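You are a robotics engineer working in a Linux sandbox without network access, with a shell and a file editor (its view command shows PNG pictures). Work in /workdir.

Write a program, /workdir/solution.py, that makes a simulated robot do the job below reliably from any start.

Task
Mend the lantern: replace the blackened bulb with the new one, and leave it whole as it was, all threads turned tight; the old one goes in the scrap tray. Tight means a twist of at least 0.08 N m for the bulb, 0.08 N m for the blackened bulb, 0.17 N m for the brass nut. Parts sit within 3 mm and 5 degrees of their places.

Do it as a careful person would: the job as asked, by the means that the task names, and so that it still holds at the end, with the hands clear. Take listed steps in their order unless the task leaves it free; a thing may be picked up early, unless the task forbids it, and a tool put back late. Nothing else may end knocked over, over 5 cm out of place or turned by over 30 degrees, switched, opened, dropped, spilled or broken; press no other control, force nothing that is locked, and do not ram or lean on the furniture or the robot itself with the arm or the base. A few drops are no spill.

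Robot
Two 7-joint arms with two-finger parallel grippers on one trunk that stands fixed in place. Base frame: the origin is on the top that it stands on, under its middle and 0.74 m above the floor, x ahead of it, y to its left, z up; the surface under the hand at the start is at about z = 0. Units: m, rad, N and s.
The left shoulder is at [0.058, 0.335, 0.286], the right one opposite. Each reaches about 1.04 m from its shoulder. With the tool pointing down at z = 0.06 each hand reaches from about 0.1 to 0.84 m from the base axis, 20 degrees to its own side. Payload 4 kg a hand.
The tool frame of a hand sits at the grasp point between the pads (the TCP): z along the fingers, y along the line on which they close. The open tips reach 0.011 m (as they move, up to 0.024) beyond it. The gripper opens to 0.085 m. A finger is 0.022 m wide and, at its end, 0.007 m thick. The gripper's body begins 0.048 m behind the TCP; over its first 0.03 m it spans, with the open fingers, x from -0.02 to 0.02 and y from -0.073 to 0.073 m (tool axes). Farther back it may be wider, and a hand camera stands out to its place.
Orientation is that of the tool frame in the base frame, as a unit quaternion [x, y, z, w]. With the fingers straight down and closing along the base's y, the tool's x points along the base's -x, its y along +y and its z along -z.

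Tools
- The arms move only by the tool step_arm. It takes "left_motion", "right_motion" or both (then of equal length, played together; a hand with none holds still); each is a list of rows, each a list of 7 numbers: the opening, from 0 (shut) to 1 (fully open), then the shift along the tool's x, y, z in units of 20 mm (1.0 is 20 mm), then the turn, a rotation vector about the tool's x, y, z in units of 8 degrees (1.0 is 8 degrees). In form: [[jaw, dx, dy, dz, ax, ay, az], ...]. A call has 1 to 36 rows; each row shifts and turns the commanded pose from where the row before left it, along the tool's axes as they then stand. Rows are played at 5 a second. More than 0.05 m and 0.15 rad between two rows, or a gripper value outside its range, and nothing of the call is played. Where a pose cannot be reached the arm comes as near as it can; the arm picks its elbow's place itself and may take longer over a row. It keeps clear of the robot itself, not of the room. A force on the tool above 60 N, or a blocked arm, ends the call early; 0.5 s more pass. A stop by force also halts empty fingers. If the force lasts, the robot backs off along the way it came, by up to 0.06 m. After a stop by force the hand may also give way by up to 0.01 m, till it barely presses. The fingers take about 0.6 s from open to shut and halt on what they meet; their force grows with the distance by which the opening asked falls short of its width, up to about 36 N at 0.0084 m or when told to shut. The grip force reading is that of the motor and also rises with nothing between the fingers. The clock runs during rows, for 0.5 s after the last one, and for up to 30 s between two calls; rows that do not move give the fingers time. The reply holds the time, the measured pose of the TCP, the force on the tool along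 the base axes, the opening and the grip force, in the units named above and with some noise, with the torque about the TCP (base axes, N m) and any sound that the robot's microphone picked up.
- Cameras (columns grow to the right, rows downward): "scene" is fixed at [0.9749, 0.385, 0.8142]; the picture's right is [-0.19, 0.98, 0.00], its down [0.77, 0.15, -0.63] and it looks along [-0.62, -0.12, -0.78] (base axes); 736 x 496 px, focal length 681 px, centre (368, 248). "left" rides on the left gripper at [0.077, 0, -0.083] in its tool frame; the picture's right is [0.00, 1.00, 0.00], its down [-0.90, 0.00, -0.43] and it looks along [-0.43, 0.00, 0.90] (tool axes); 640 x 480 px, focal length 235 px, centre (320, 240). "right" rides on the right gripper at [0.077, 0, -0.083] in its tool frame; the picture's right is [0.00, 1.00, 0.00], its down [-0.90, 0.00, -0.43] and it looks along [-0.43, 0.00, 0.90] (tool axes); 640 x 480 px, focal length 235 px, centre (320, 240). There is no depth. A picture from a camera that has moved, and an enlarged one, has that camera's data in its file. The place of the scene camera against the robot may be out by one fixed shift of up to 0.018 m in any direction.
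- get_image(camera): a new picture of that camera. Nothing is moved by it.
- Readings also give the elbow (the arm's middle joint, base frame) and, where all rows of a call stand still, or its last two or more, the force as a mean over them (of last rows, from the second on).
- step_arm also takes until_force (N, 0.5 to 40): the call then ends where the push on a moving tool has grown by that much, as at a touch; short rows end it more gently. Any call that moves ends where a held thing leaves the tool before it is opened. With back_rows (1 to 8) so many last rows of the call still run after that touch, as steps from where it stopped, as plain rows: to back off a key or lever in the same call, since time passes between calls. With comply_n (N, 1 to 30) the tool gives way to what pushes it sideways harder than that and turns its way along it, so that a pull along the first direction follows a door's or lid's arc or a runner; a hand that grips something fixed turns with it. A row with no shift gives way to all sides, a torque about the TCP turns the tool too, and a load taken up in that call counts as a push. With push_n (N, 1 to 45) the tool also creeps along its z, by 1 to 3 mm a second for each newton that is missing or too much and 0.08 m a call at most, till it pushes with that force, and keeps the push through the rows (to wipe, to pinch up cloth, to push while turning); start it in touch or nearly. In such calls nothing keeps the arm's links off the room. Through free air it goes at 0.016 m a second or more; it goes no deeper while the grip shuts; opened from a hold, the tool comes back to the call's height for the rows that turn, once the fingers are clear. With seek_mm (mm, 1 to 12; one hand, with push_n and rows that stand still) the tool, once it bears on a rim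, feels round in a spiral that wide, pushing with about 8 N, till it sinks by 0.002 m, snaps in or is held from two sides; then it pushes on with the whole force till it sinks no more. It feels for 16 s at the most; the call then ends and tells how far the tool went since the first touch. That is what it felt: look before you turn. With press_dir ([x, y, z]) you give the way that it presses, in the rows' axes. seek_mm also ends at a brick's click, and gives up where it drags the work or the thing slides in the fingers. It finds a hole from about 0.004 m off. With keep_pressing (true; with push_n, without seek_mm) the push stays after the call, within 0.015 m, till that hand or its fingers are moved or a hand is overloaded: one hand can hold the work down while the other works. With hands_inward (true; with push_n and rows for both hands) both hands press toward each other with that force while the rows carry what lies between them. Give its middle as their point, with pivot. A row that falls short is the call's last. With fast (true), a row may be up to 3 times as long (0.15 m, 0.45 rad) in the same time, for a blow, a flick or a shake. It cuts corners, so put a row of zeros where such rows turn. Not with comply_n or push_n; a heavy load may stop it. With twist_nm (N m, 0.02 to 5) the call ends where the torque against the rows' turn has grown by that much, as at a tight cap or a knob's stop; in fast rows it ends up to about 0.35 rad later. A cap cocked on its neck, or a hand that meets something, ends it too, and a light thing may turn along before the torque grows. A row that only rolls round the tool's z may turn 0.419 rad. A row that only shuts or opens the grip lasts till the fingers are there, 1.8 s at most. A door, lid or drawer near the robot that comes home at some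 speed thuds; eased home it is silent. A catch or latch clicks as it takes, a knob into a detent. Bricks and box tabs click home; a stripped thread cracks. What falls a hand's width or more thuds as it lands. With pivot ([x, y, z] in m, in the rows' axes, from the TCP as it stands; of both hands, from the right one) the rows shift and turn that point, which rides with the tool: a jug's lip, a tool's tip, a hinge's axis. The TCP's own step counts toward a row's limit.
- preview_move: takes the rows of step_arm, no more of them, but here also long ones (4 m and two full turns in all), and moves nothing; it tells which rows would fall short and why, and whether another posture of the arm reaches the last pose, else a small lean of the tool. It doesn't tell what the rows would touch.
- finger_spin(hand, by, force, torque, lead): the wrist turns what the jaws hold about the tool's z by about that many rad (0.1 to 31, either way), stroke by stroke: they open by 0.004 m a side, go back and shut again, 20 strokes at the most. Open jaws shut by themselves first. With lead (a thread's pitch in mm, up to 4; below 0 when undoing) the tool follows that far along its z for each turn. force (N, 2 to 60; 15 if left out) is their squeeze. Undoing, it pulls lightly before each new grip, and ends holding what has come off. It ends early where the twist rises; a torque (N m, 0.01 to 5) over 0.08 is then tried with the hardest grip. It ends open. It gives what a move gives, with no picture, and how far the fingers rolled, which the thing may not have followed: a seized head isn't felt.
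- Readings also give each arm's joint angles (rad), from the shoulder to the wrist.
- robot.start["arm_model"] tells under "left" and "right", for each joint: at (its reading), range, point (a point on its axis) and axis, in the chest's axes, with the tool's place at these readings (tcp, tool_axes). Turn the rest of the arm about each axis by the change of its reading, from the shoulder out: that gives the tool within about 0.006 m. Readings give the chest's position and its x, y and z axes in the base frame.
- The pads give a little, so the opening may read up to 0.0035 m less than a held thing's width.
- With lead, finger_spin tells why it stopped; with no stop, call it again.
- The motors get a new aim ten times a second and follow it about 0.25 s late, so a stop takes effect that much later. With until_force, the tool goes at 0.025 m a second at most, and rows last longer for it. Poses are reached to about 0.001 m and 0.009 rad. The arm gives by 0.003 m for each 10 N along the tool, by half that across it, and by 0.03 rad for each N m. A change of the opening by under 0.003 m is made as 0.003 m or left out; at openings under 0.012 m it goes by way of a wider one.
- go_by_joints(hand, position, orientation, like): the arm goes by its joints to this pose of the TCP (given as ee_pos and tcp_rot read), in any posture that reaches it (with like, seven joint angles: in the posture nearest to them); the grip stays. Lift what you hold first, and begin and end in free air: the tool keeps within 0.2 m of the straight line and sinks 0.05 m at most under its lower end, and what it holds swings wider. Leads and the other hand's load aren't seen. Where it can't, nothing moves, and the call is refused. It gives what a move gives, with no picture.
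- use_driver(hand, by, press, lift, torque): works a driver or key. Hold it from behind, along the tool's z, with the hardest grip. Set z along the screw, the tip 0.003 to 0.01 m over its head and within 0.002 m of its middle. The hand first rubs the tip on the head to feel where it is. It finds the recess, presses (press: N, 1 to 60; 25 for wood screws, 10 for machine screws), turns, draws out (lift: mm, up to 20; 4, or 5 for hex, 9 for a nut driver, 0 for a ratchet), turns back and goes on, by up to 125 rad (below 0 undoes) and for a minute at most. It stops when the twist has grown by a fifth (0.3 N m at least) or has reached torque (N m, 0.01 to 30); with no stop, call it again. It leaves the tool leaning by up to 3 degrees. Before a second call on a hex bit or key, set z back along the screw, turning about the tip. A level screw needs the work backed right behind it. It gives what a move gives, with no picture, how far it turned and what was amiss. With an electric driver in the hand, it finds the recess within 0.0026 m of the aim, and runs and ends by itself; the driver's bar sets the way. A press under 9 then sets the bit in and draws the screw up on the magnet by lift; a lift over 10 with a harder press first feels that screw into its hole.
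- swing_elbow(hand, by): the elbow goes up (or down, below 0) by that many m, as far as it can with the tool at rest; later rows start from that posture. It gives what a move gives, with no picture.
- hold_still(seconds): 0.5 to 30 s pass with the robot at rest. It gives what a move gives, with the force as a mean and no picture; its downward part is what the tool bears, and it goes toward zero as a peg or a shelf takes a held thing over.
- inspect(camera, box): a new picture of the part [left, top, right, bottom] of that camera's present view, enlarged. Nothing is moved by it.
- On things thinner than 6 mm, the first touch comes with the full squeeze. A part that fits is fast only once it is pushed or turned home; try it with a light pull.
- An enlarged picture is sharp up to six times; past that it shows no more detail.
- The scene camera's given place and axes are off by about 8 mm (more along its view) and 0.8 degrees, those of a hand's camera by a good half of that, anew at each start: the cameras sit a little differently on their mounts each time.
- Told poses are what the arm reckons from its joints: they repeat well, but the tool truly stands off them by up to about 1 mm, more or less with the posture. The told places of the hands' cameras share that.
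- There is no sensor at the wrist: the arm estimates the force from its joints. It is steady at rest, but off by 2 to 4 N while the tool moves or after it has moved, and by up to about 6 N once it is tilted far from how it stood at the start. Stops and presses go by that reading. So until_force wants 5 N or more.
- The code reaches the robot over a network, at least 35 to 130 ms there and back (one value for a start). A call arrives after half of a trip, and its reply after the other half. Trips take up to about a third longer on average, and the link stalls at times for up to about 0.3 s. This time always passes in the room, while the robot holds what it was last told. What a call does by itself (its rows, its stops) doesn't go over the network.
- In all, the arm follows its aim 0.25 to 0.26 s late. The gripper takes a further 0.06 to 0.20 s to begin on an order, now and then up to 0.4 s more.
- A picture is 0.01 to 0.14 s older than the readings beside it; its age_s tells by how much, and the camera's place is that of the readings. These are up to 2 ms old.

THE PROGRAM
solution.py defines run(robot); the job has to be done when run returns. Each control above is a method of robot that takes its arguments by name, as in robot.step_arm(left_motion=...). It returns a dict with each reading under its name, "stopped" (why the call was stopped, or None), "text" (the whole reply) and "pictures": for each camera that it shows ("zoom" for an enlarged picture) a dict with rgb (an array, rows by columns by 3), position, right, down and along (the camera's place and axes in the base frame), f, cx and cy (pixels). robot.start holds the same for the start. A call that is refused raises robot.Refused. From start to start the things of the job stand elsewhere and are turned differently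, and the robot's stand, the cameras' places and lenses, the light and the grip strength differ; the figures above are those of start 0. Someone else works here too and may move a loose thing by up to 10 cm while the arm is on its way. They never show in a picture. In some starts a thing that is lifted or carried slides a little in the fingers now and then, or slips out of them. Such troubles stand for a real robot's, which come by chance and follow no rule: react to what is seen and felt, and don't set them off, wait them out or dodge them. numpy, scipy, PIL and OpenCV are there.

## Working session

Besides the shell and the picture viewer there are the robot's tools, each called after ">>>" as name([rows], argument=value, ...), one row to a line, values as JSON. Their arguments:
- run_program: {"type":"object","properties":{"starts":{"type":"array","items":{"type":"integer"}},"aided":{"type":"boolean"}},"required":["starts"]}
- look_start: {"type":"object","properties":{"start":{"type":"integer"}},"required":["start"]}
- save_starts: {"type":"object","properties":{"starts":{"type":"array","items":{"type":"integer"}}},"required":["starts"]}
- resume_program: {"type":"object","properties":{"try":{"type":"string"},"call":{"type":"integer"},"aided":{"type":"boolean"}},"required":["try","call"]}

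Start 0 reads:
clock: 0.0
left_ee_pos: [0.3711, 0.5553, 0.3247]
left_tcp_rot: [0.0, 1.0, 0.0, 0.0]
left_force: [0.0, 0.0, 0.1]
left_moment: [0.01, 0.03, 0.02]
left_gripper_width: 0.0851
left_finger_force: 0.0
left_joint angles: [-0.298, 0.185, 0.407, 1.607, -0.073, 1.365, -2.428]
left_elbow: [0.1339, 0.359, 0.6991]
right_ee_pos: [0.3696, 0.0704, 0.3035]
right_tcp_rot: [0.0, 1.0, 0.0, 0.0]
right_force: [-0.2, 0.0, -0.3]
right_moment: [0.03, -0.03, -0.01]
right_gripper_width: 0.0851
right_finger_force: 0.1
right_joint angles: [0.913, 0.482, 0.007, 1.236, -0.003, 1.424, 2.234]
right_elbow: [0.1829, -0.1791, 0.6591]
chest position: [0.0001, 0.0001, 0.2856]
chest axes: [[1.0, 0.0, 0.0], [0.0, 1.0, 0.0], [0.0, 0.0, 1.0]]
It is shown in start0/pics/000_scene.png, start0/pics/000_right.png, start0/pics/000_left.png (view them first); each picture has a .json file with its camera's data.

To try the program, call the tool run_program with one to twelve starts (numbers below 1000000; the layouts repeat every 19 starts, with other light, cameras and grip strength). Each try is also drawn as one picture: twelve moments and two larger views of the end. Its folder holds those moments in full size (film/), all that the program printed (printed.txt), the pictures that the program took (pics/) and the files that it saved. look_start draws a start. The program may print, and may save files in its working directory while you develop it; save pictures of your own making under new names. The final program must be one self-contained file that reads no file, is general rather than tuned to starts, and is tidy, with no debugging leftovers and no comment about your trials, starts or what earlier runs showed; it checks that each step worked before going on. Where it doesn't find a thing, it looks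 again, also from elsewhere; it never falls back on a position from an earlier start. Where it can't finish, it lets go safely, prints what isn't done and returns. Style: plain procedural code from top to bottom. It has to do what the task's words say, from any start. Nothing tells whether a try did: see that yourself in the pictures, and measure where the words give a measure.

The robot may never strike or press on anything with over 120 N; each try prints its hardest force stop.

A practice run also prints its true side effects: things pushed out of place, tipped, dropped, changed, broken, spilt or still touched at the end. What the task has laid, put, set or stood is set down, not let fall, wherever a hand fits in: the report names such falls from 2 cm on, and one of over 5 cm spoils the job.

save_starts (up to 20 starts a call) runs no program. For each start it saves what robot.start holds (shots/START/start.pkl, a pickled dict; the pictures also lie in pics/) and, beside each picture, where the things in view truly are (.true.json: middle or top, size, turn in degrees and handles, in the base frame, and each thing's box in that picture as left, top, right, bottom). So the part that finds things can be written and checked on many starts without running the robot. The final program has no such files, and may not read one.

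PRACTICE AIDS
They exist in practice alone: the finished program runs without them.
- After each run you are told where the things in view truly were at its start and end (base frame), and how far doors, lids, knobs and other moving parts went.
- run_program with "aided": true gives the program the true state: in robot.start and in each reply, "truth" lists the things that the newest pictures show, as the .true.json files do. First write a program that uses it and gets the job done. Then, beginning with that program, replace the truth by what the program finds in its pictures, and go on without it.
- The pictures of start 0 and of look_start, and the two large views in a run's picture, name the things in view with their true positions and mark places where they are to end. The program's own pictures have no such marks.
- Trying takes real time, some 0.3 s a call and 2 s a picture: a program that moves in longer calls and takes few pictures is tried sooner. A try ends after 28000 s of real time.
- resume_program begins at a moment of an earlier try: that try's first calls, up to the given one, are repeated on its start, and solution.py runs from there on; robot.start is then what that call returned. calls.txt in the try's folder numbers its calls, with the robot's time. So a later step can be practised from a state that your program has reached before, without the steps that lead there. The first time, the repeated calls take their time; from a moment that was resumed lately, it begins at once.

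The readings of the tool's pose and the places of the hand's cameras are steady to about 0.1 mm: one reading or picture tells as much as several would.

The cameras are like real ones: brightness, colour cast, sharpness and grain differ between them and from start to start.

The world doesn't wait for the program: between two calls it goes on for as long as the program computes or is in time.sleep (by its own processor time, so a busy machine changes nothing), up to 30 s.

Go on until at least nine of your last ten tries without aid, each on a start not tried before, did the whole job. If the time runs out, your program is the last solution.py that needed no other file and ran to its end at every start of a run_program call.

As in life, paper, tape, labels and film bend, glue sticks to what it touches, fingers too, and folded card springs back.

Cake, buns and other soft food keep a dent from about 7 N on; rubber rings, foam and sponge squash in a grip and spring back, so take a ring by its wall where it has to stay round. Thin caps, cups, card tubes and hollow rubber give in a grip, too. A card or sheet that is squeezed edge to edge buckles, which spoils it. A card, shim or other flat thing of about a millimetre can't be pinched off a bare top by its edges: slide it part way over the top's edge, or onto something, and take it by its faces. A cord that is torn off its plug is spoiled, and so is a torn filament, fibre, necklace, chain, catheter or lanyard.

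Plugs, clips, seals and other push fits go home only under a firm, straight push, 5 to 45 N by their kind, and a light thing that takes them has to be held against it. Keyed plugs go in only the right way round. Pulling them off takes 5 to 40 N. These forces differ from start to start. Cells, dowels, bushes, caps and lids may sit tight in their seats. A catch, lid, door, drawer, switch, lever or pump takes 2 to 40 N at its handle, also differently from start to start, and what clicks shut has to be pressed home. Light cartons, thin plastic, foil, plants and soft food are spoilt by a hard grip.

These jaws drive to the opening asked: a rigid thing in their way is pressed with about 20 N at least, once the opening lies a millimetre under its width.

```bash
cd /workdir; ls -laR . | head -50; cat start0/pics/*.json; nproc; python3 --version
```

```text
.:
total 16
drwxr-xr-x  4 agent agent 4096 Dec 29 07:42 .
drwxr-xr-x 22 root  root  4096 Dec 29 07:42 ..
drwxr-xr-x  2 agent agent 4096 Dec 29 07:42 pics
drwxr-xr-x  3 agent agent 4096 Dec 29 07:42 start0

./pics:
total 8
drwxr-xr-x 2 agent agent 4096 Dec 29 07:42 .
drwxr-xr-x 4 agent agent 4096 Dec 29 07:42 ..

./start0:
total 12
drwxr-xr-x 3 agent agent 4096 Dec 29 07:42 .
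drwxr-xr-x 4 agent agent 4096 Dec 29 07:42 ..
drwxr-xr-x 2 agent agent 4096 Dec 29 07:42 pics

./start0/pics:
total 1300
drwxr-xr-x 2 agent agent   4096 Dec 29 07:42 .
drwxr-xr-x 3 agent agent   4096 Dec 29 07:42 ..
-rw-r--r-- 1 agent agent    194 Jan  1  1970 000_left.json
-rw-r--r-- 1 agent agent 399302 Jan  1  1970 000_left.png
-rw-r--r-- 1 agent agent    196 Jan  1  1970 000_right.json
-rw-r--r-- 1 agent agent 409993 Jan  1  1970 000_right.png
-rw-r--r-- 1 agent agent    196 Jan  1  1970 000_scene.json
-rw-r--r-- 1 agent agent 494141 Jan  1  1970 000_scene.png
{"position": [0.2948, 0.5547, 0.4067], "right": [-0.0007, 1.0, -0.0004], "down": [0.9028, 0.0008, 0.4301], "along": [0.4301, -0.0, -0.9028], "f": 234.6, "cx": 320.0, "cy": 240.0, "age_s": 0.022}{"position": [0.2928, 0.0702, 0.3856], "right": [-0.0012, 1.0, -0.0001], "down": [0.9023, 0.0011, 0.4311], "along": [0.4311, 0.0004, -0.9023], "f": 234.6, "cx": 320.0, "cy": 240.0, "age_s": 0.046}{"position": [0.9749, 0.385, 0.8142], "right": [-0.1891, 0.982, 0.0], "down": [0.7652, 0.1474, -0.6267], "along": [-0.6154, -0.1185, -0.7793], "f": 681.4, "cx": 368.0, "cy": 248.0, "age_s": 0.043}2
Python 3.13.15
```

View /workdir/start0/pics/000_scene.png

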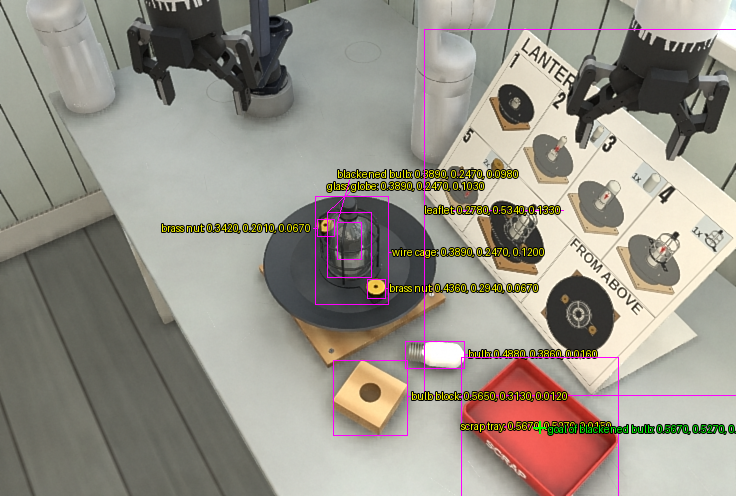

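View /workdir/start0/pics/000_right.png

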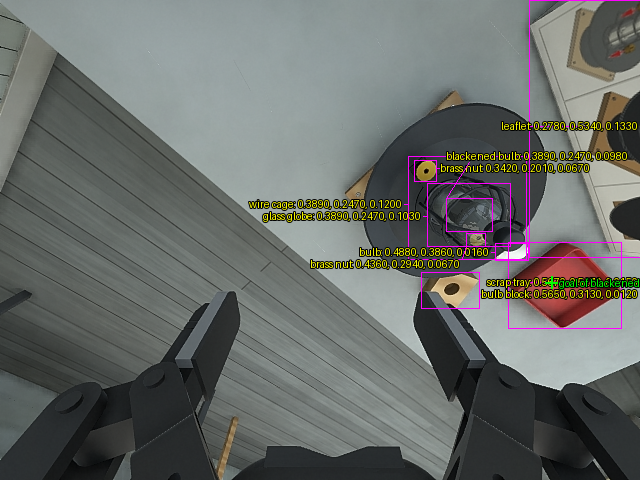

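View /workdir/start0/pics/000_left.png

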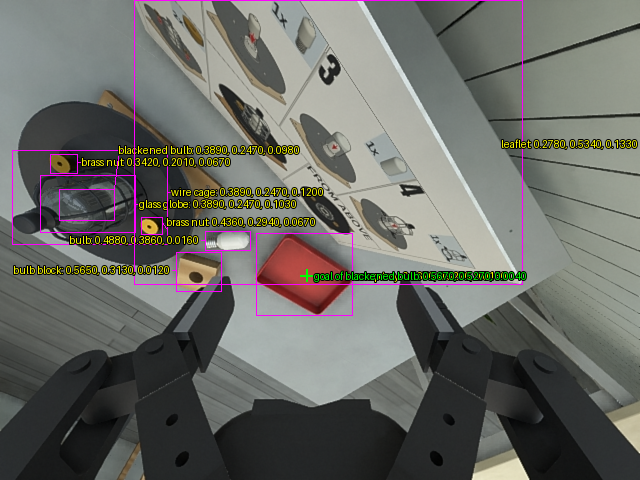

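>>> save_starts(starts=[0,1,2,3,4,5,6,7,8,9,10,11,12,13,14,15,16,17,18])

```text
shots/0: start.pkl, pics/000_scene.true.json, pics/000_right.true.json, pics/000_left.true.json
shots/1: start.pkl, pics/000_scene.true.json, pics/000_right.true.json, pics/000_left.true.json
shots/2: start.pkl, pics/000_scene.true.json, pics/000_right.true.json, pics/000_left.true.json
shots/3: start.pkl, pics/000_scene.true.json, pics/000_right.true.json, pics/000_left.true.json
shots/4: start.pkl, pics/000_scene.true.json, pics/000_right.true.json, pics/000_left.true.json
shots/5: start.pkl, pics/000_scene.true.json, pics/000_right.true.json, pics/000_left.true.json
shots/6: start.pkl, pics/000_scene.true.json, pics/000_right.true.json, pics/000_left.true.json
shots/7: start.pkl, pics/000_scene.true.json, pics/000_right.true.json, pics/000_left.true.json
shots/8: start.pkl, pics/000_scene.true.json, pics/000_right.true.json, pics/000_left.true.json
shots/9: start.pkl, pics/000_scene.true.json, pics/000_right.true.json, pics/000_left.true.json
shots/10: start.pkl, pics/000_scene.true.json, pics/000_right.true.json, pics/000_left.true.json
shots/11: start.pkl, pics/000_scene.true.json, pics/000_right.true.json, pics/000_left.true.json
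shots/12: start.pkl, pics/000_scene.true.json, pics/000_right.true.json, pics/000_left.true.json
shots/13: start.pkl, pics/000_scene.true.json, pics/000_right.true.json, pics/000_left.true.json
shots/14: start.pkl, pics/000_scene.true.json, pics/000_right.true.json, pics/000_left.true.json
shots/15: start.pkl, pics/000_scene.true.json, pics/000_right.true.json, pics/000_left.true.json
shots/16: start.pkl, pics/000_scene.true.json, pics/000_right.true.json, pics/000_left.true.json
shots/17: start.pkl, pics/000_scene.true.json, pics/000_right.true.json, pics/000_left.true.json
shots/18: start.pkl, pics/000_scene.true.json, pics/000_right.true.json, pics/000_left.true.json
```

```bash
cd /workdir; ls -la shots/0 shots/0/pics; cat shots/0/pics/000_scene.true.json; python3 -c "
import pickle
d=pickle.load(open('shots/0/start.pkl','rb'))
for k,v in d.items():
    if k=='pictures':
        for c,p in v.items(): print(c,{a:(b if a!='rgb' else b.shape) for a,b in p.items()})
    else: print(k,repr(v))
"; pip list 2>/dev/null
```

```text
shots/0:
total 2888
drwxr-xr-x  3 agent agent    4096 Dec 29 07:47 .
drwxr-xr-x 21 agent agent    4096 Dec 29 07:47 ..
drwxr-xr-x  2 agent agent    4096 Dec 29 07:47 pics
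-rw-r--r--  1 agent agent 2943033 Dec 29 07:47 start.pkl

shots/0/pics:
total 1288
drwxr-xr-x 2 agent agent   4096 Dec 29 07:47 .
drwxr-xr-x 3 agent agent   4096 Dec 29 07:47 ..
-rw-r--r-- 1 agent agent    194 Jan  1  1970 000_left.json
-rw-r--r-- 1 agent agent 391955 Jan  1  1970 000_left.png
-rw-r--r-- 1 agent agent   1629 Jan  1  1970 000_left.true.json
-rw-r--r-- 1 agent agent    196 Jan  1  1970 000_right.json
-rw-r--r-- 1 agent agent 395151 Jan  1  1970 000_right.png
-rw-r--r-- 1 agent agent   1634 Jan  1  1970 000_right.true.json
-rw-r--r-- 1 agent agent    196 Jan  1  1970 000_scene.json
-rw-r--r-- 1 agent agent 492300 Jan  1  1970 000_scene.png
-rw-r--r-- 1 agent agent   1635 Jan  1  1970 000_scene.true.json
{"time_s": 0.0, "things": [{"name": "glass globe", "centre": [0.389, 0.247, 0.103], "size": [0.058, 0.058, 0.094], "yaw": 45.0, "tilt": 0, "foot_top_z": [0.056, 0.15], "box": [327, 212, 371, 277]}, {"name": "wire cage", "centre": [0.389, 0.247, 0.12], "size": [0.156, 0.09, 0.128], "yaw": 45.0, "tilt": 0, "foot_top_z": [0.056, 0.184], "box": [315, 196, 388, 304]}, {"name": "bulb", "centre": [0.488, 0.386, 0.016], "size": [0.033, 0.033, 0.079], "yaw": 7.0, "tilt": 91, "foot_top_z": [-0.007, 0.04], "box": [405, 341, 464, 368]}, {"name": "brass nut", "centre": [0.342, 0.201, 0.067], "size": [0.025, 0.024, 0.016], "yaw": 45.0, "tilt": 0, "foot_top_z": [0.059, 0.075], "box": [317, 219, 334, 236]}, {"name": "brass nut", "centre": [0.436, 0.294, 0.067], "size": [0.025, 0.024, 0.016], "yaw": 45.0, "tilt": 0, "foot_top_z": [0.059, 0.075], "box": [367, 279, 385, 298]}, {"name": "blackened bulb", "centre": [0.389, 0.247, 0.098], "size": [0.033, 0.033, 0.079], "yaw": 45.0, "tilt": 0, "foot_top_z": [0.058, 0.137], "box": [337, 222, 361, 259]}, {"name": "scrap tray", "top":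 [0.567, 0.527, 0.004], "size": [0.148, 0.108], "yaw": -126.0}, {"name": "leaflet", "centre": [0.278, 0.534, 0.133], "size": [0.42, 0.193, 0.265], "yaw": 40.0, "tilt": 0, "foot_top_z": [0.0, 0.265], "box": [424, 29, 736, 395]}, {"name": "scrap tray", "centre": [0.567, 0.527, 0.015], "size": [0.16, 0.12, 0.03], "yaw": 54.0, "tilt": 0, "foot_top_z": [0.0, 0.03], "box": [461, 357, 618, 496]}, {"name": "bulb block", "centre": [0.565, 0.313, 0.012], "size": [0.07, 0.07, 0.024], "yaw": 70.0, "tilt": 0, "foot_top_z": [0.0, 0.024], "box": [333, 360, 407, 435]}]}stopped None
text 'clock: 0.0\nleft_ee_pos: [0.3711, 0.5553, 0.3247]\nleft_tcp_rot: [0.0, 1.0, 0.0, 0.0]\nleft_force: [0.0, 0.0, 0.1]\nleft_moment: [0.01, 0.03, 0.02]\nleft_gripper_width: 0.0851\nleft_finger_force: 0.0\nleft_joint angles: [-0.298, 0.185, 0.407, 1.607, -0.073, 1.365, -2.428]\nleft_elbow: [0.1339, 0.359, 0.6991]\nright_ee_pos: [0.3696, 0.0704, 0.3035]\nright_tcp_rot: [0.0, 1.0, 0.0, 0.0]\nright_force: [-0.2, 0.0, -0.3]\nright_moment: [0.03, -0.03, -0.01]\nright_gripper_width: 0.0851\nright_finger_force: 0.1\nright_joint angles: [0.913, 0.482, 0.007, 1.236, -0.003, 1.424, 2.234]\nright_elbow: [0.1829, -0.1791, 0.6591]\nchest position: [0.0001, 0.0001, 0.2856]\nchest axes: [[1.0, 0.0, 0.0], [0.0, 1.0, 0.0], [0.0, 0.0, 1.0]]'
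clock 0.0
left_ee_pos [0.3711, 0.5553, 0.3247]
left_tcp_rot [0.0, 1.0, 0.0, 0.0]
left_force [0.0, 0.0, 0.1]
left_moment [0.01, 0.03, 0.02]
left_gripper_width 0.0851
left_finger_force 0.0
left_joint angles [-0.298, 0.185, 0.407, 1.607, -0.073, 1.365, -2.428]
left_elbow [0.1339, 0.359, 0.6991]
right_ee_pos [0.3696, 0.0704, 0.3035]
right_tcp_rot [0.0, 1.0, 0.0, 0.0]
right_force [-0.2, 0.0, -0.3]
right_moment [0.03, -0.03, -0.01]
right_gripper_width 0.0851
right_finger_force 0.1
right_joint angles [0.913, 0.482, 0.007, 1.236, -0.003, 1.424, 2.234]
right_elbow [0.1829, -0.1791, 0.6591]
chest position [0.0001, 0.0001, 0.2856]
chest axes [[1.0, 0.0, 0.0], [0.0, 1.0, 0.0], [0.0, 0.0, 1.0]]
scene {'position': array([0.9749, 0.385 , 0.8142]), 'right': array([-0.1891,  0.982 ,  0.    ]), 'down': array([ 0.7652,  0.1474, -0.6267]), 'along': array([-0.6154, -0.1185, -0.7793]), 'f': 681.4, 'cx': 368.0, 'cy': 248.0, 'age_s': 0.043, 'rgb': (496, 736, 3)}
right {'position': array([0.2928, 0.0702, 0.3856]), 'right': array([-1.2e-03,  1.0e+00, -1.0e-04]), 'down': array([0.9023, 0.0011, 0.4311]), 'along': array([ 4.311e-01,  4.000e-04, -9.023e-01]), 'f': 234.6, 'cx': 320.0, 'cy': 240.0, 'age_s': 0.046, 'rgb': (480, 640, 3)}
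left {'position': array([0.2948, 0.5547, 0.4067]), 'right': array([-7.e-04,  1.e+00, -4.e-04]), 'down': array([9.028e-01, 8.000e-04, 4.301e-01]), 'along': array([ 0.4301, -0.    , -0.9028]), 'f': 234.6, 'cx': 320.0, 'cy': 240.0, 'age_s': 0.022, 'rgb': (480, 640, 3)}
arm_model {'left': {'at': [-0.2981, 0.18448, 0.40631, 1.60745, -0.07383, 1.36537, -2.42828], 'range': [[-3.05433, 3.05433], [-2.19911, 2.19911], [-3.05433, 3.05433], [0.03491, 2.53073], [-3.05433, 3.05433], [-2.04204, 2.04204], [-3.05433, 3.05433]], 'point': [[0.06, 0.33, -0.1283], [0.0584, 0.3351, 0.0], [0.0934, 0.3526, 0.2068], [0.1344, 0.359, 0.4132], [0.2928, 0.4877, 0.3701], [0.3713, 0.5554, 0.3485], [0.3713, 0.5553, 0.181]], 'axis': [[0.0, 0.0, -1.0], [-0.2937, 0.9559, 0.0], [0.1753, 0.0539, 0.983], [-0.6412, 0.764, 0.0725], [0.7402, 0.6406, -0.2043], [-0.6543, 0.7562, 0.0003], [-0.0004, 0.0, -1.0]], 'slides': [False, False, False, False, False, False, False], 'tcp': [0.3713, 0.5553, 0.039], 'tool_axes': [[-1.0, 0.0, 0.0004], [0.0, 1.0, 0.0], [-0.0004, 0.0, -1.0]]}, 'right': {'at': [0.91351, 0.48136, 0.00628, 1.23569, -0.00297, 1.42401, 2.23455], 'range': [[-3.05433, 3.05433], [-2.19911, 2.19911], [-3.05433, 3.05433], [0.03491, 2.53073], [-3.05433, 3.05433], [-2.04204, 2.04204], [-3.05433, 3.05433]], 'point': [[0.06, -0.33, -0.1283], [0.0643, -0.3333, 0.0], [0.1288, -0.2601, 0.1865], [0.1833, -0.179, 0.3729], [0.3053, -0.0126, 0.3425], [0.3697, 0.0701, 0.3271], [0.3696, 0.0702, 0.1596]], 'axis': [[0.0, 0.0, 1.0], [-0.7916, 0.611, 0.0], [-0.2829, -0.3666, -0.8863], [-0.7882, 0.6154, -0.0029], [-0.6092, -0.7795, 0.1458], [-0.7879, 0.6158, 0.0], [-0.0002, -0.0004, 1.0]], 'slides': [False, False, False, False, False, False, False], 'tcp': [0.3696, 0.0703, 0.0176], 'tool_axes': [[-1.0, -0.0003, -0.0002], [-0.0003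, 1.0, 0.0004], [0.0002, 0.0004, -1.0]]}}
```

```bash
cd /workdir; python3 -c "
import json,pickle
from PIL import Image
import numpy as np
for s in range(19):
    d=pickle.load(open(f'shots/{s}/start.pkl','rb'))
    print('==',s,d['left_ee_pos'],d['right_ee_pos'],d['chest position'],d['pictures']['scene']['position'],d['pictures']['scene']['along'],d['pictures']['scene']['f'],d['pictures']['left']['f'],d['pictures']['right']['f'])
    th={}
    for c in ['scene','left','right']:
        for t in json.load(open(f'shots/{s}/pics/000_{c}.true.json'))['things']:
            th[(t['name'],tuple(t.get('centre',t.get('top'))))]=t
    for k,t in sorted(th.items()):
        if 'centre' in t: print('   ',t['name'],t['centre'],t['size'],t['yaw'],t['tilt'],t['foot_top_z'])
ims=[Image.open(f'shots/{s}/pics/000_scene.png') for s in range(19)]
for k in range(0,19,6):
    M=Image.new('RGB',(736*2,496*3))
    for i,im in enumerate(ims[k:k+6]): M.paste(im,((i%2)*736,(i//2)*496))
    M.save(f'/tmp/m{k//6}.png')
"; python3 -c "import cv2,scipy,numpy;print(cv2.__version__,scipy.__version__,numpy.__version__)"; python3 -c "import matplotlib"; python3 -c "import mujoco"
```

```text
== 0 [0.3711, 0.5553, 0.3247] [0.3696, 0.0704, 0.3035] [0.0001, 0.0001, 0.2856] [0.9749 0.385  0.8142] [-0.6154 -0.1185 -0.7793] 681.4 234.6 234.6
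    blackened bulb [0.389, 0.247, 0.098] [0.033, 0.033, 0.079] 45.0 0 [0.058, 0.137]
    brass nut [0.342, 0.201, 0.067] [0.025, 0.024, 0.016] 45.0 0 [0.059, 0.075]
    brass nut [0.436, 0.294, 0.067] [0.025, 0.024, 0.016] 45.0 0 [0.059, 0.075]
    bulb [0.488, 0.386, 0.016] [0.033, 0.033, 0.079] 7.0 91 [-0.007, 0.04]
    bulb block [0.565, 0.313, 0.012] [0.07, 0.07, 0.024] 70.0 0 [0.0, 0.024]
    glass globe [0.389, 0.247, 0.103] [0.058, 0.058, 0.094] 45.0 0 [0.056, 0.15]
    leaflet [0.278, 0.534, 0.133] [0.42, 0.193, 0.265] 40.0 0 [0.0, 0.265]
    scrap tray [0.567, 0.527, 0.015] [0.16, 0.12, 0.03] 54.0 0 [0.0, 0.03]
    wire cage [0.389, 0.247, 0.12] [0.156, 0.09, 0.128] 45.0 0 [0.056, 0.184]
== 1 [0.4585, -0.0278, 0.3808] [0.4674, -0.6092, 0.2967] [-0.0002, 0.0002, 0.2858] [ 0.4886 -1.4449  0.8002] [-0.1466  0.8146 -0.5612] 681.4 234.6 234.6
    blackened bulb [0.247, -0.389, 0.098] [0.033, 0.033, 0.079] -45.0 0 [0.058, 0.137]
    brass nut [0.201, -0.342, 0.067] [0.025, 0.024, 0.016] -45.0 0 [0.059, 0.075]
    brass nut [0.294, -0.436, 0.067] [0.025, 0.024, 0.016] -45.0 0 [0.059, 0.075]
    bulb [0.363, -0.708, 0.016] [0.033, 0.033, 0.079] -67.0 91 [-0.003, 0.036]
    bulb block [0.291, -0.6, 0.012] [0.07, 0.07, 0.024] -41.0 0 [0.0, 0.024]
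    glass globe [0.247, -0.389, 0.103] [0.058, 0.058, 0.094] -45.0 0 [0.056, 0.15]
    leaflet [0.56, -0.22, 0.133] [0.42, 0.193, 0.265] -41.0 0 [0.0, 0.265]
    scrap tray [0.439, -0.519, 0.015] [0.16, 0.12, 0.03] -59.0 0 [0.0, 0.03]
    wire cage [0.247, -0.389, 0.12] [0.156, 0.09, 0.128] -45.0 0 [0.056, 0.184]
== 2 [0.3695, -0.0716, 0.3676] [0.423, -0.4635, 0.3633] [-0.0001, -0.0, 0.2857] [ 0.1086 -0.6715  0.9545] [ 0.2923  0.3237 -0.8999] 543.6 234.6 234.6
    blackened bulb [0.247, -0.389, 0.098] [0.033, 0.033, 0.079] -45.0 0 [0.058, 0.137]
    brass nut [0.201, -0.342, 0.067] [0.025, 0.024, 0.016] -45.0 0 [0.059, 0.075]
    brass nut [0.294, -0.436, 0.067] [0.025, 0.024, 0.016] -45.0 0 [0.059, 0.075]
    bulb [0.359, -0.549, 0.016] [0.033, 0.033, 0.079] -19.0 91 [-0.007, 0.04]
    bulb block [0.267, -0.618, 0.012] [0.07, 0.07, 0.024] -44.0 0 [0.0, 0.024]
    glass globe [0.247, -0.389, 0.103] [0.058, 0.058, 0.094] -45.0 0 [0.056, 0.15]
    leaflet [0.39, -0.189, 0.133] [0.42, 0.193, 0.265] -55.0 0 [0.0, 0.265]
    scrap tray [0.493, -0.608, 0.015] [0.16, 0.12, 0.03] -43.0 0 [0.0, 0.03]
    wire cage [0.247, -0.389, 0.12] [0.156, 0.09, 0.128] -45.0 0 [0.056, 0.184]
== 3 [0.5355, -0.0911, 0.2761] [0.4295, -0.4562, 0.3399] [0.0, 0.0, 0.2858] [ 0.5659 -0.9796  0.7106] [-0.3231  0.6375 -0.6994] 601.4 234.6 234.6
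    blackened bulb [0.247, -0.389, 0.098] [0.033, 0.033, 0.079] -45.0 0 [0.058, 0.137]
    brass nut [0.201, -0.342, 0.067] [0.025, 0.024, 0.016] -45.0 0 [0.059, 0.075]
    brass nut [0.294, -0.436, 0.067] [0.025, 0.024, 0.016] -45.0 0 [0.059, 0.075]
    bulb [0.311, -0.692, 0.016] [0.033, 0.033, 0.079] -134.0 91 [-0.007, 0.04]
    bulb block [0.38, -0.641, 0.012] [0.07, 0.07, 0.024] -50.0 0 [0.0, 0.024]
    glass globe [0.247, -0.389, 0.103] [0.058, 0.058, 0.094] -45.0 0 [0.056, 0.15]
    leaflet [0.406, -0.124, 0.133] [0.42, 0.193, 0.265] -38.0 0 [0.0, 0.265]
    scrap tray [0.525, -0.533, 0.015] [0.16, 0.12, 0.03] -77.0 0 [0.0, 0.03]
    wire cage [0.247, -0.389, 0.12] [0.156, 0.09, 0.128] -45.0 0 [0.056, 0.184]
== 4 [0.5433, -0.0183, 0.3112] [0.4743, -0.567, 0.3067] [-0.0002, -0.0002, 0.2858] [ 0.19   -1.5206  0.4049] [ 0.0757  0.9721 -0.2219] 681.4 234.6 234.6
    blackened bulb [0.247, -0.389, 0.098] [0.033, 0.033, 0.079] -45.0 0 [0.058, 0.137]
    brass nut [0.201, -0.342, 0.067] [0.025, 0.024, 0.016] -45.0 0 [0.059, 0.075]
    brass nut [0.294, -0.436, 0.067] [0.025, 0.024, 0.016] -45.0 0 [0.059, 0.075]
    bulb [0.425, -0.669, 0.016] [0.033, 0.033, 0.079] -6.0 91 [-0.007, 0.04]
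    bulb block [0.299, -0.57, 0.012] [0.07, 0.07, 0.024] -82.0 0 [0.0, 0.024]
    glass globe [0.247, -0.389, 0.103] [0.058, 0.058, 0.094] -45.0 0 [0.056, 0.15]
    leaflet [0.418, -0.147, 0.133] [0.42, 0.193, 0.265] -56.0 0 [0.0, 0.265]
    scrap tray [0.463, -0.517, 0.015] [0.16, 0.12, 0.03] -40.0 0 [0.0, 0.03]
    wire cage [0.247, -0.389, 0.12] [0.156, 0.09, 0.128] -45.0 0 [0.056, 0.184]
== 5 [0.4595, -0.0263, 0.3749] [0.4234, -0.5928, 0.3525] [-0.0002, -0.0001, 0.2859] [ 0.5458 -1.4904  0.5231] [-0.2101  0.9244 -0.3183] 681.4 234.6 234.6
    blackened bulb [0.247, -0.389, 0.098] [0.033, 0.033, 0.079] -45.0 0 [0.058, 0.137]
    brass nut [0.201, -0.342, 0.067] [0.025, 0.024, 0.016] -45.0 0 [0.059, 0.075]
    brass nut [0.294, -0.436, 0.067] [0.025, 0.024, 0.016] -45.0 0 [0.059, 0.075]
    bulb [0.383, -0.488, 0.016] [0.033, 0.033, 0.079] -91.0 91 [-0.003, 0.036]
    bulb block [0.234, -0.609, 0.012] [0.07, 0.07, 0.024] -45.0 0 [0.0, 0.024]
    glass globe [0.247, -0.389, 0.103] [0.058, 0.058, 0.094] -45.0 0 [0.056, 0.15]
    leaflet [0.346, -0.12, 0.133] [0.42, 0.193, 0.265] -51.0 0 [0.0, 0.265]
    scrap tray [0.527, -0.559, 0.015] [0.16, 0.12, 0.03] -41.0 0 [0.0, 0.03]
    wire cage [0.247, -0.389, 0.12] [0.156, 0.09, 0.128] -45.0 0 [0.056, 0.184]
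== 6 [0.4518, 0.6016, 0.2978] [0.3755, 0.0215, 0.2973] [-0.0, 0.0001, 0.2858] [1.2395 0.558  0.9608] [-0.6945 -0.2026 -0.6904] 681.4 234.6 234.6
    blackened bulb [0.389, 0.248, 0.098] [0.033, 0.033, 0.079] 45.0 0 [0.058, 0.137]
    brass nut [0.342, 0.201, 0.067] [0.025, 0.024, 0.016] 45.0 0 [0.059, 0.075]
    brass nut [0.436, 0.294, 0.067] [0.025, 0.024, 0.016] 45.0 0 [0.059, 0.075]
    bulb [0.61, 0.212, 0.016] [0.033, 0.033, 0.079] -99.0 91 [-0.007, 0.04]
    bulb block [0.651, 0.395, 0.012] [0.07, 0.07, 0.024] 68.0 0 [0.0, 0.024]
    glass globe [0.389, 0.248, 0.103] [0.058, 0.058, 0.094] 45.0 0 [0.056, 0.15]
    leaflet [0.253, 0.561, 0.133] [0.42, 0.193, 0.265] 55.0 0 [0.0, 0.265]
    scrap tray [0.515, 0.459, 0.015] [0.16, 0.12, 0.03] 30.0 0 [0.0, 0.03]
    wire cage [0.389, 0.248, 0.12] [0.156, 0.09, 0.128] 45.0 0 [0.056, 0.184]
== 7 [0.4593, -0.0006, 0.3805] [0.4357, -0.5462, 0.3123] [0.0, -0.0, 0.2858] [ 0.4897 -1.2736  0.4139] [-0.1992  0.9378 -0.2844] 681.4 234.6 234.6
    blackened bulb [0.247, -0.389, 0.098] [0.033, 0.033, 0.079] -45.0 0 [0.058, 0.137]
    brass nut [0.201, -0.342, 0.067] [0.025, 0.024, 0.016] -45.0 0 [0.059, 0.075]
    brass nut [0.294, -0.436, 0.067] [0.025, 0.024, 0.016] -45.0 0 [0.059, 0.075]
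    bulb [0.229, -0.595, 0.016] [0.033, 0.033, 0.079] 74.0 91 [-0.004, 0.037]
    bulb block [0.392, -0.625, 0.012] [0.07, 0.07, 0.024] -27.0 0 [0.0, 0.024]
    glass globe [0.247, -0.389, 0.103] [0.058, 0.058, 0.094] -45.0 0 [0.056, 0.15]
    leaflet [0.477, -0.215, 0.133] [0.42, 0.193, 0.265] -53.0 0 [0.0, 0.265]
    scrap tray [0.523, -0.555, 0.015] [0.16, 0.12, 0.03] -38.0 0 [0.0, 0.03]
    wire cage [0.247, -0.389, 0.12] [0.156, 0.09, 0.128] -45.0 0 [0.056, 0.184]
== 8 [0.4534, -0.0785, 0.3] [0.4874, -0.5106, 0.2757] [0.0001, 0.0, 0.2858] [ 0.4098 -1.3026  0.8914] [-0.1003  0.7667 -0.6341] 681.4 234.6 234.6
    blackened bulb [0.247, -0.389, 0.098] [0.033, 0.033, 0.079] -45.0 0 [0.058, 0.137]
    brass nut [0.201, -0.342, 0.067] [0.025, 0.024, 0.016] -45.0 0 [0.059, 0.075]
    brass nut [0.294, -0.436, 0.067] [0.025, 0.024, 0.016] -45.0 0 [0.059, 0.075]
    bulb [0.276, -0.586, 0.016] [0.033, 0.033, 0.079] 62.0 91 [-0.005, 0.038]
    bulb block [0.342, -0.681, 0.012] [0.07, 0.07, 0.024] -43.0 0 [0.0, 0.024]
    glass globe [0.247, -0.389, 0.103] [0.058, 0.058, 0.094] -45.0 0 [0.056, 0.15]
    leaflet [0.38, -0.1, 0.133] [0.42, 0.193, 0.265] -50.0 0 [0.0, 0.265]
    scrap tray [0.521, -0.462, 0.015] [0.16, 0.12, 0.03] -69.0 0 [0.0, 0.03]
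    wire cage [0.247, -0.389, 0.12] [0.156, 0.09, 0.128] -45.0 0 [0.056, 0.184]
== 9 [0.4592, -0.0212, 0.3725] [0.3641, -0.457, 0.3375] [0.0002, 0.0002, 0.2859] [ 0.4282 -1.2356  1.0714] [-0.1114  0.6469 -0.7543] 681.4 234.6 234.6
    blackened bulb [0.247, -0.389, 0.098] [0.033, 0.033, 0.079] -45.0 0 [0.058, 0.137]
    brass nut [0.201, -0.342, 0.067] [0.025, 0.024, 0.016] -45.0 0 [0.059, 0.075]
    brass nut [0.294, -0.436, 0.067] [0.025, 0.024, 0.016] -45.0 0 [0.059, 0.075]
    bulb [0.21, -0.576, 0.016] [0.033, 0.033, 0.079] -37.0 91 [-0.008, 0.04]
    bulb block [0.405, -0.649, 0.012] [0.07, 0.07, 0.024] -48.0 0 [0.0, 0.024]
    glass globe [0.247, -0.389, 0.103] [0.058, 0.058, 0.094] -45.0 0 [0.056, 0.15]
    leaflet [0.394, -0.202, 0.133] [0.42, 0.193, 0.265] -48.0 0 [0.0, 0.265]
    scrap tray [0.517, -0.557, 0.015] [0.16, 0.12, 0.03] -25.0 0 [0.0, 0.03]
    wire cage [0.247, -0.389, 0.12] [0.156, 0.09, 0.128] -45.0 0 [0.056, 0.184]
== 10 [0.4559, -0.0584, 0.3815] [0.4487, -0.5219, 0.3379] [0.0002, 0.0, 0.2857] [ 0.5691 -1.0542  0.7498] [-0.2869  0.6692 -0.6855] 652.0 234.6 234.6
    blackened bulb [0.247, -0.389, 0.098] [0.033, 0.033, 0.079] -45.0 0 [0.058, 0.137]
    brass nut [0.201, -0.342, 0.067] [0.025, 0.024, 0.016] -45.0 0 [0.059, 0.075]
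    brass nut [0.294, -0.436, 0.067] [0.025, 0.024, 0.016] -45.0 0 [0.059, 0.075]
    bulb [0.209, -0.601, 0.016] [0.033, 0.033, 0.079] -66.0 91 [-0.003, 0.036]
    bulb block [0.381, -0.65, 0.012] [0.07, 0.07, 0.024] -32.0 0 [0.0, 0.024]
    glass globe [0.247, -0.389, 0.103] [0.058, 0.058, 0.094] -45.0 0 [0.056, 0.15]
    leaflet [0.508, -0.195, 0.133] [0.42, 0.193, 0.265] -33.0 0 [0.0, 0.265]
    scrap tray [0.512, -0.569, 0.015] [0.16, 0.12, 0.03] -40.0 0 [0.0, 0.03]
    wire cage [0.247, -0.389, 0.12] [0.156, 0.09, 0.128] -45.0 0 [0.056, 0.184]
== 11 [0.4523, -0.0822, 0.3145] [0.4012, -0.4817, 0.3527] [-0.0, 0.0, 0.2856] [ 0.1593 -0.6849  0.9401] [ 0.1973  0.2294 -0.9531] 681.4 234.6 234.6
    blackened bulb [0.247, -0.389, 0.098] [0.033, 0.033, 0.079] -45.0 0 [0.058, 0.137]
    brass nut [0.201, -0.342, 0.067] [0.025, 0.024, 0.016] -45.0 0 [0.059, 0.075]
    brass nut [0.294, -0.436, 0.067] [0.025, 0.024, 0.016] -45.0 0 [0.059, 0.075]
    bulb [0.423, -0.732, 0.016] [0.033, 0.033, 0.079] -70.0 91 [-0.007, 0.04]
    bulb block [0.319, -0.621, 0.012] [0.07, 0.07, 0.024] -23.0 0 [0.0, 0.024]
    glass globe [0.247, -0.389, 0.103] [0.058, 0.058, 0.094] -45.0 0 [0.056, 0.15]
    leaflet [0.47, -0.226, 0.133] [0.42, 0.193, 0.265] -39.0 0 [0.0, 0.265]
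    scrap tray [0.459, -0.515, 0.015] [0.16, 0.12, 0.03] -44.0 0 [0.0, 0.03]
    wire cage [0.247, -0.389, 0.12] [0.156, 0.09, 0.128] -45.0 0 [0.056, 0.184]
== 12 [0.5393, -0.0698, 0.2852] [0.4202, -0.4658, 0.3182] [0.0002, 0.0, 0.2857] [ 0.2484 -1.1347  1.0772] [ 0.0116  0.6146 -0.7888] 681.4 234.6 234.6
    blackened bulb [0.247, -0.389, 0.098] [0.033, 0.033, 0.079] -45.0 0 [0.058, 0.137]
    brass nut [0.201, -0.342, 0.067] [0.025, 0.024, 0.016] -45.0 0 [0.059, 0.075]
    brass nut [0.294, -0.436, 0.067] [0.025, 0.024, 0.016] -45.0 0 [0.059, 0.075]
    bulb [0.242, -0.6, 0.016] [0.033, 0.033, 0.079] -94.0 91 [-0.007, 0.04]
    bulb block [0.328, -0.665, 0.012] [0.07, 0.07, 0.024] -84.0 0 [0.0, 0.024]
    glass globe [0.247, -0.389, 0.103] [0.058, 0.058, 0.094] -45.0 0 [0.056, 0.15]
    leaflet [0.45, -0.158, 0.133] [0.42, 0.193, 0.265] -53.0 0 [0.0, 0.265]
    scrap tray [0.467, -0.507, 0.015] [0.16, 0.12, 0.03] -30.0 0 [0.0, 0.03]
    wire cage [0.247, -0.389, 0.12] [0.156, 0.09, 0.128] -45.0 0 [0.056, 0.184]
== 13 [0.4528, -0.0788, 0.3368] [0.413, -0.4407, 0.2757] [-0.0, 0.0002, 0.2858] [ 0.4733 -1.2064  1.0447] [-0.1361  0.645  -0.752 ] 681.4 234.6 234.6
    blackened bulb [0.247, -0.389, 0.098] [0.033, 0.033, 0.079] -45.0 0 [0.058, 0.137]
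    brass nut [0.201, -0.342, 0.067] [0.025, 0.024, 0.016] -45.0 0 [0.059, 0.075]
    brass nut [0.294, -0.436, 0.067] [0.025, 0.024, 0.016] -45.0 0 [0.059, 0.075]
    bulb [0.291, -0.592, 0.016] [0.033, 0.033, 0.079] -20.0 91 [-0.003, 0.036]
    bulb block [0.367, -0.638, 0.012] [0.07, 0.07, 0.024] -58.0 0 [0.0, 0.024]
    glass globe [0.247, -0.389, 0.103] [0.058, 0.058, 0.094] -45.0 0 [0.056, 0.15]
    leaflet [0.547, -0.232, 0.133] [0.42, 0.193, 0.265] -37.0 0 [0.0, 0.265]
    scrap tray [0.469, -0.53, 0.015] [0.16, 0.12, 0.03] 108.0 0 [0.0, 0.03]
    wire cage [0.247, -0.389, 0.12] [0.156, 0.09, 0.128] -45.0 0 [0.056, 0.184]
== 14 [0.4563, -0.0581, 0.3721] [0.4001, -0.4462, 0.3604] [0.0, 0.0001, 0.286] [-0.5412 -0.5611  0.9236] [ 0.754   0.1303 -0.6438] 681.4 234.6 234.6
    blackened bulb [0.247, -0.389, 0.098] [0.033, 0.033, 0.079] -45.0 0 [0.058, 0.137]
    brass nut [0.201, -0.342, 0.067] [0.025, 0.024, 0.016] -45.0 0 [0.059, 0.075]
    brass nut [0.294, -0.436, 0.067] [0.025, 0.024, 0.016] -45.0 0 [0.059, 0.075]
    bulb [0.377, -0.521, 0.016] [0.033, 0.033, 0.079] 101.0 91 [-0.006, 0.039]
    bulb block [0.308, -0.631, 0.012] [0.07, 0.07, 0.024] -55.0 0 [0.0, 0.024]
    glass globe [0.247, -0.389, 0.103] [0.058, 0.058, 0.094] -45.0 0 [0.056, 0.15]
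    leaflet [0.389, -0.169, 0.133] [0.42, 0.193, 0.265] -29.0 0 [0.0, 0.265]
    scrap tray [0.542, -0.496, 0.015] [0.16, 0.12, 0.03] -49.0 0 [0.0, 0.03]
    wire cage [0.247, -0.389, 0.12] [0.156, 0.09, 0.128] -45.0 0 [0.056, 0.184]
== 15 [0.4594, -0.0122, 0.3819] [0.439, -0.6112, 0.3013] [-0.0, 0.0001, 0.2859] [ 0.437  -1.1224  0.6249] [-0.2279  0.8171 -0.5295] 681.4 234.6 234.6
    blackened bulb [0.247, -0.389, 0.098] [0.033, 0.033, 0.079] -45.0 0 [0.058, 0.137]
    brass nut [0.201, -0.342, 0.067] [0.025, 0.024, 0.016] -45.0 0 [0.059, 0.075]
    brass nut [0.294, -0.436, 0.067] [0.025, 0.024, 0.016] -45.0 0 [0.059, 0.075]
    bulb [0.203, -0.575, 0.016] [0.033, 0.033, 0.079] -179.0 91 [-0.003, 0.036]
    bulb block [0.399, -0.633, 0.012] [0.07, 0.07, 0.024] -55.0 0 [0.0, 0.024]
    glass globe [0.247, -0.389, 0.103] [0.058, 0.058, 0.094] -45.0 0 [0.056, 0.15]
    leaflet [0.487, -0.21, 0.133] [0.42, 0.193, 0.265] -54.0 0 [0.0, 0.265]
    scrap tray [0.443, -0.472, 0.015] [0.16, 0.12, 0.03] -46.0 0 [0.0, 0.03]
    wire cage [0.247, -0.389, 0.12] [0.156, 0.09, 0.128] -45.0 0 [0.056, 0.184]
== 16 [0.4582, -0.045, 0.382] [0.4417, -0.6444, 0.2998] [-0.0001, 0.0, 0.2858] [ 0.6198 -1.2091  0.3275] [-0.3379  0.9185 -0.2053] 681.4 234.6 234.6
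    blackened bulb [0.247, -0.389, 0.098] [0.033, 0.033, 0.079] -45.0 0 [0.058, 0.137]
    brass nut [0.201, -0.342, 0.067] [0.025, 0.024, 0.016] -45.0 0 [0.059, 0.075]
    brass nut [0.294, -0.436, 0.067] [0.025, 0.024, 0.016] -45.0 0 [0.059, 0.075]
    bulb [0.26, -0.656, 0.016] [0.033, 0.033, 0.079] -124.0 91 [-0.003, 0.036]
    bulb block [0.364, -0.611, 0.012] [0.07, 0.07, 0.024] -54.0 0 [0.0, 0.024]
    glass globe [0.247, -0.389, 0.103] [0.058, 0.058, 0.094] -45.0 0 [0.056, 0.15]
    leaflet [0.374, -0.194, 0.133] [0.42, 0.193, 0.265] -34.0 0 [0.0, 0.265]
    scrap tray [0.538, -0.536, 0.015] [0.16, 0.12, 0.03] -54.0 0 [0.0, 0.03]
    wire cage [0.247, -0.389, 0.12] [0.156, 0.09, 0.128] -45.0 0 [0.056, 0.184]
== 17 [0.5433, -0.0104, 0.2939] [0.4123, -0.6294, 0.2974] [0.0, -0.0, 0.2859] [ 0.1557 -1.4413  0.5639] [ 0.1225  0.9249 -0.36  ] 681.4 234.6 234.6
    blackened bulb [0.247, -0.389, 0.098] [0.033, 0.033, 0.079] -45.0 0 [0.058, 0.137]
    brass nut [0.201, -0.342, 0.067] [0.025, 0.024, 0.016] -45.0 0 [0.059, 0.075]
    brass nut [0.294, -0.436, 0.067] [0.025, 0.024, 0.016] -45.0 0 [0.059, 0.075]
    bulb [0.26, -0.567, 0.016] [0.033, 0.033, 0.079] -107.0 91 [-0.001, 0.034]
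    bulb block [0.452, -0.574, 0.012] [0.07, 0.07, 0.024] -46.0 0 [0.0, 0.024]
    glass globe [0.247, -0.389, 0.103] [0.058, 0.058, 0.094] -45.0 0 [0.056, 0.15]
    leaflet [0.384, -0.144, 0.133] [0.42, 0.193, 0.265] -55.0 0 [0.0, 0.265]
    scrap tray [0.535, -0.459, 0.015] [0.16, 0.12, 0.03] -44.0 0 [0.0, 0.03]
    wire cage [0.247, -0.389, 0.12] [0.156, 0.09, 0.128] -45.0 0 [0.056, 0.184]
== 18 [0.4592, -0.0148, 0.371] [0.4118, -0.6171, 0.3161] [-0.0001, 0.0, 0.2858] [ 0.6986 -1.1806  0.4007] [-0.4404  0.8334 -0.3338] 681.4 234.6 234.6
    blackened bulb [0.247, -0.389, 0.098] [0.033, 0.033, 0.079] -45.0 0 [0.058, 0.137]
    brass nut [0.201, -0.342, 0.067] [0.025, 0.024, 0.016] -45.0 0 [0.059, 0.075]
    brass nut [0.294, -0.436, 0.067] [0.025, 0.024, 0.016] -45.0 0 [0.059, 0.075]
    bulb [0.356, -0.714, 0.016] [0.033, 0.033, 0.079] -104.0 91 [-0.001, 0.034]
    bulb block [0.319, -0.625, 0.012] [0.07, 0.07, 0.024] -28.0 0 [0.0, 0.024]
    glass globe [0.247, -0.389, 0.103] [0.058, 0.058, 0.094] -45.0 0 [0.056, 0.15]
    leaflet [0.52, -0.254, 0.133] [0.42, 0.193, 0.265] -38.0 0 [0.0, 0.265]
    scrap tray [0.449, -0.522, 0.015] [0.16, 0.12, 0.03] -44.0 0 [0.0, 0.03]
    wire cage [0.247, -0.389, 0.12] [0.156, 0.09, 0.128] -45.0 0 [0.056, 0.184]
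4.12.0 1.16.1 2.3.5Traceback (most recent call last):
  File "<string>", line 1, in <module>
    import matplotlib
ModuleNotFoundError: No module named 'matplotlib'
```

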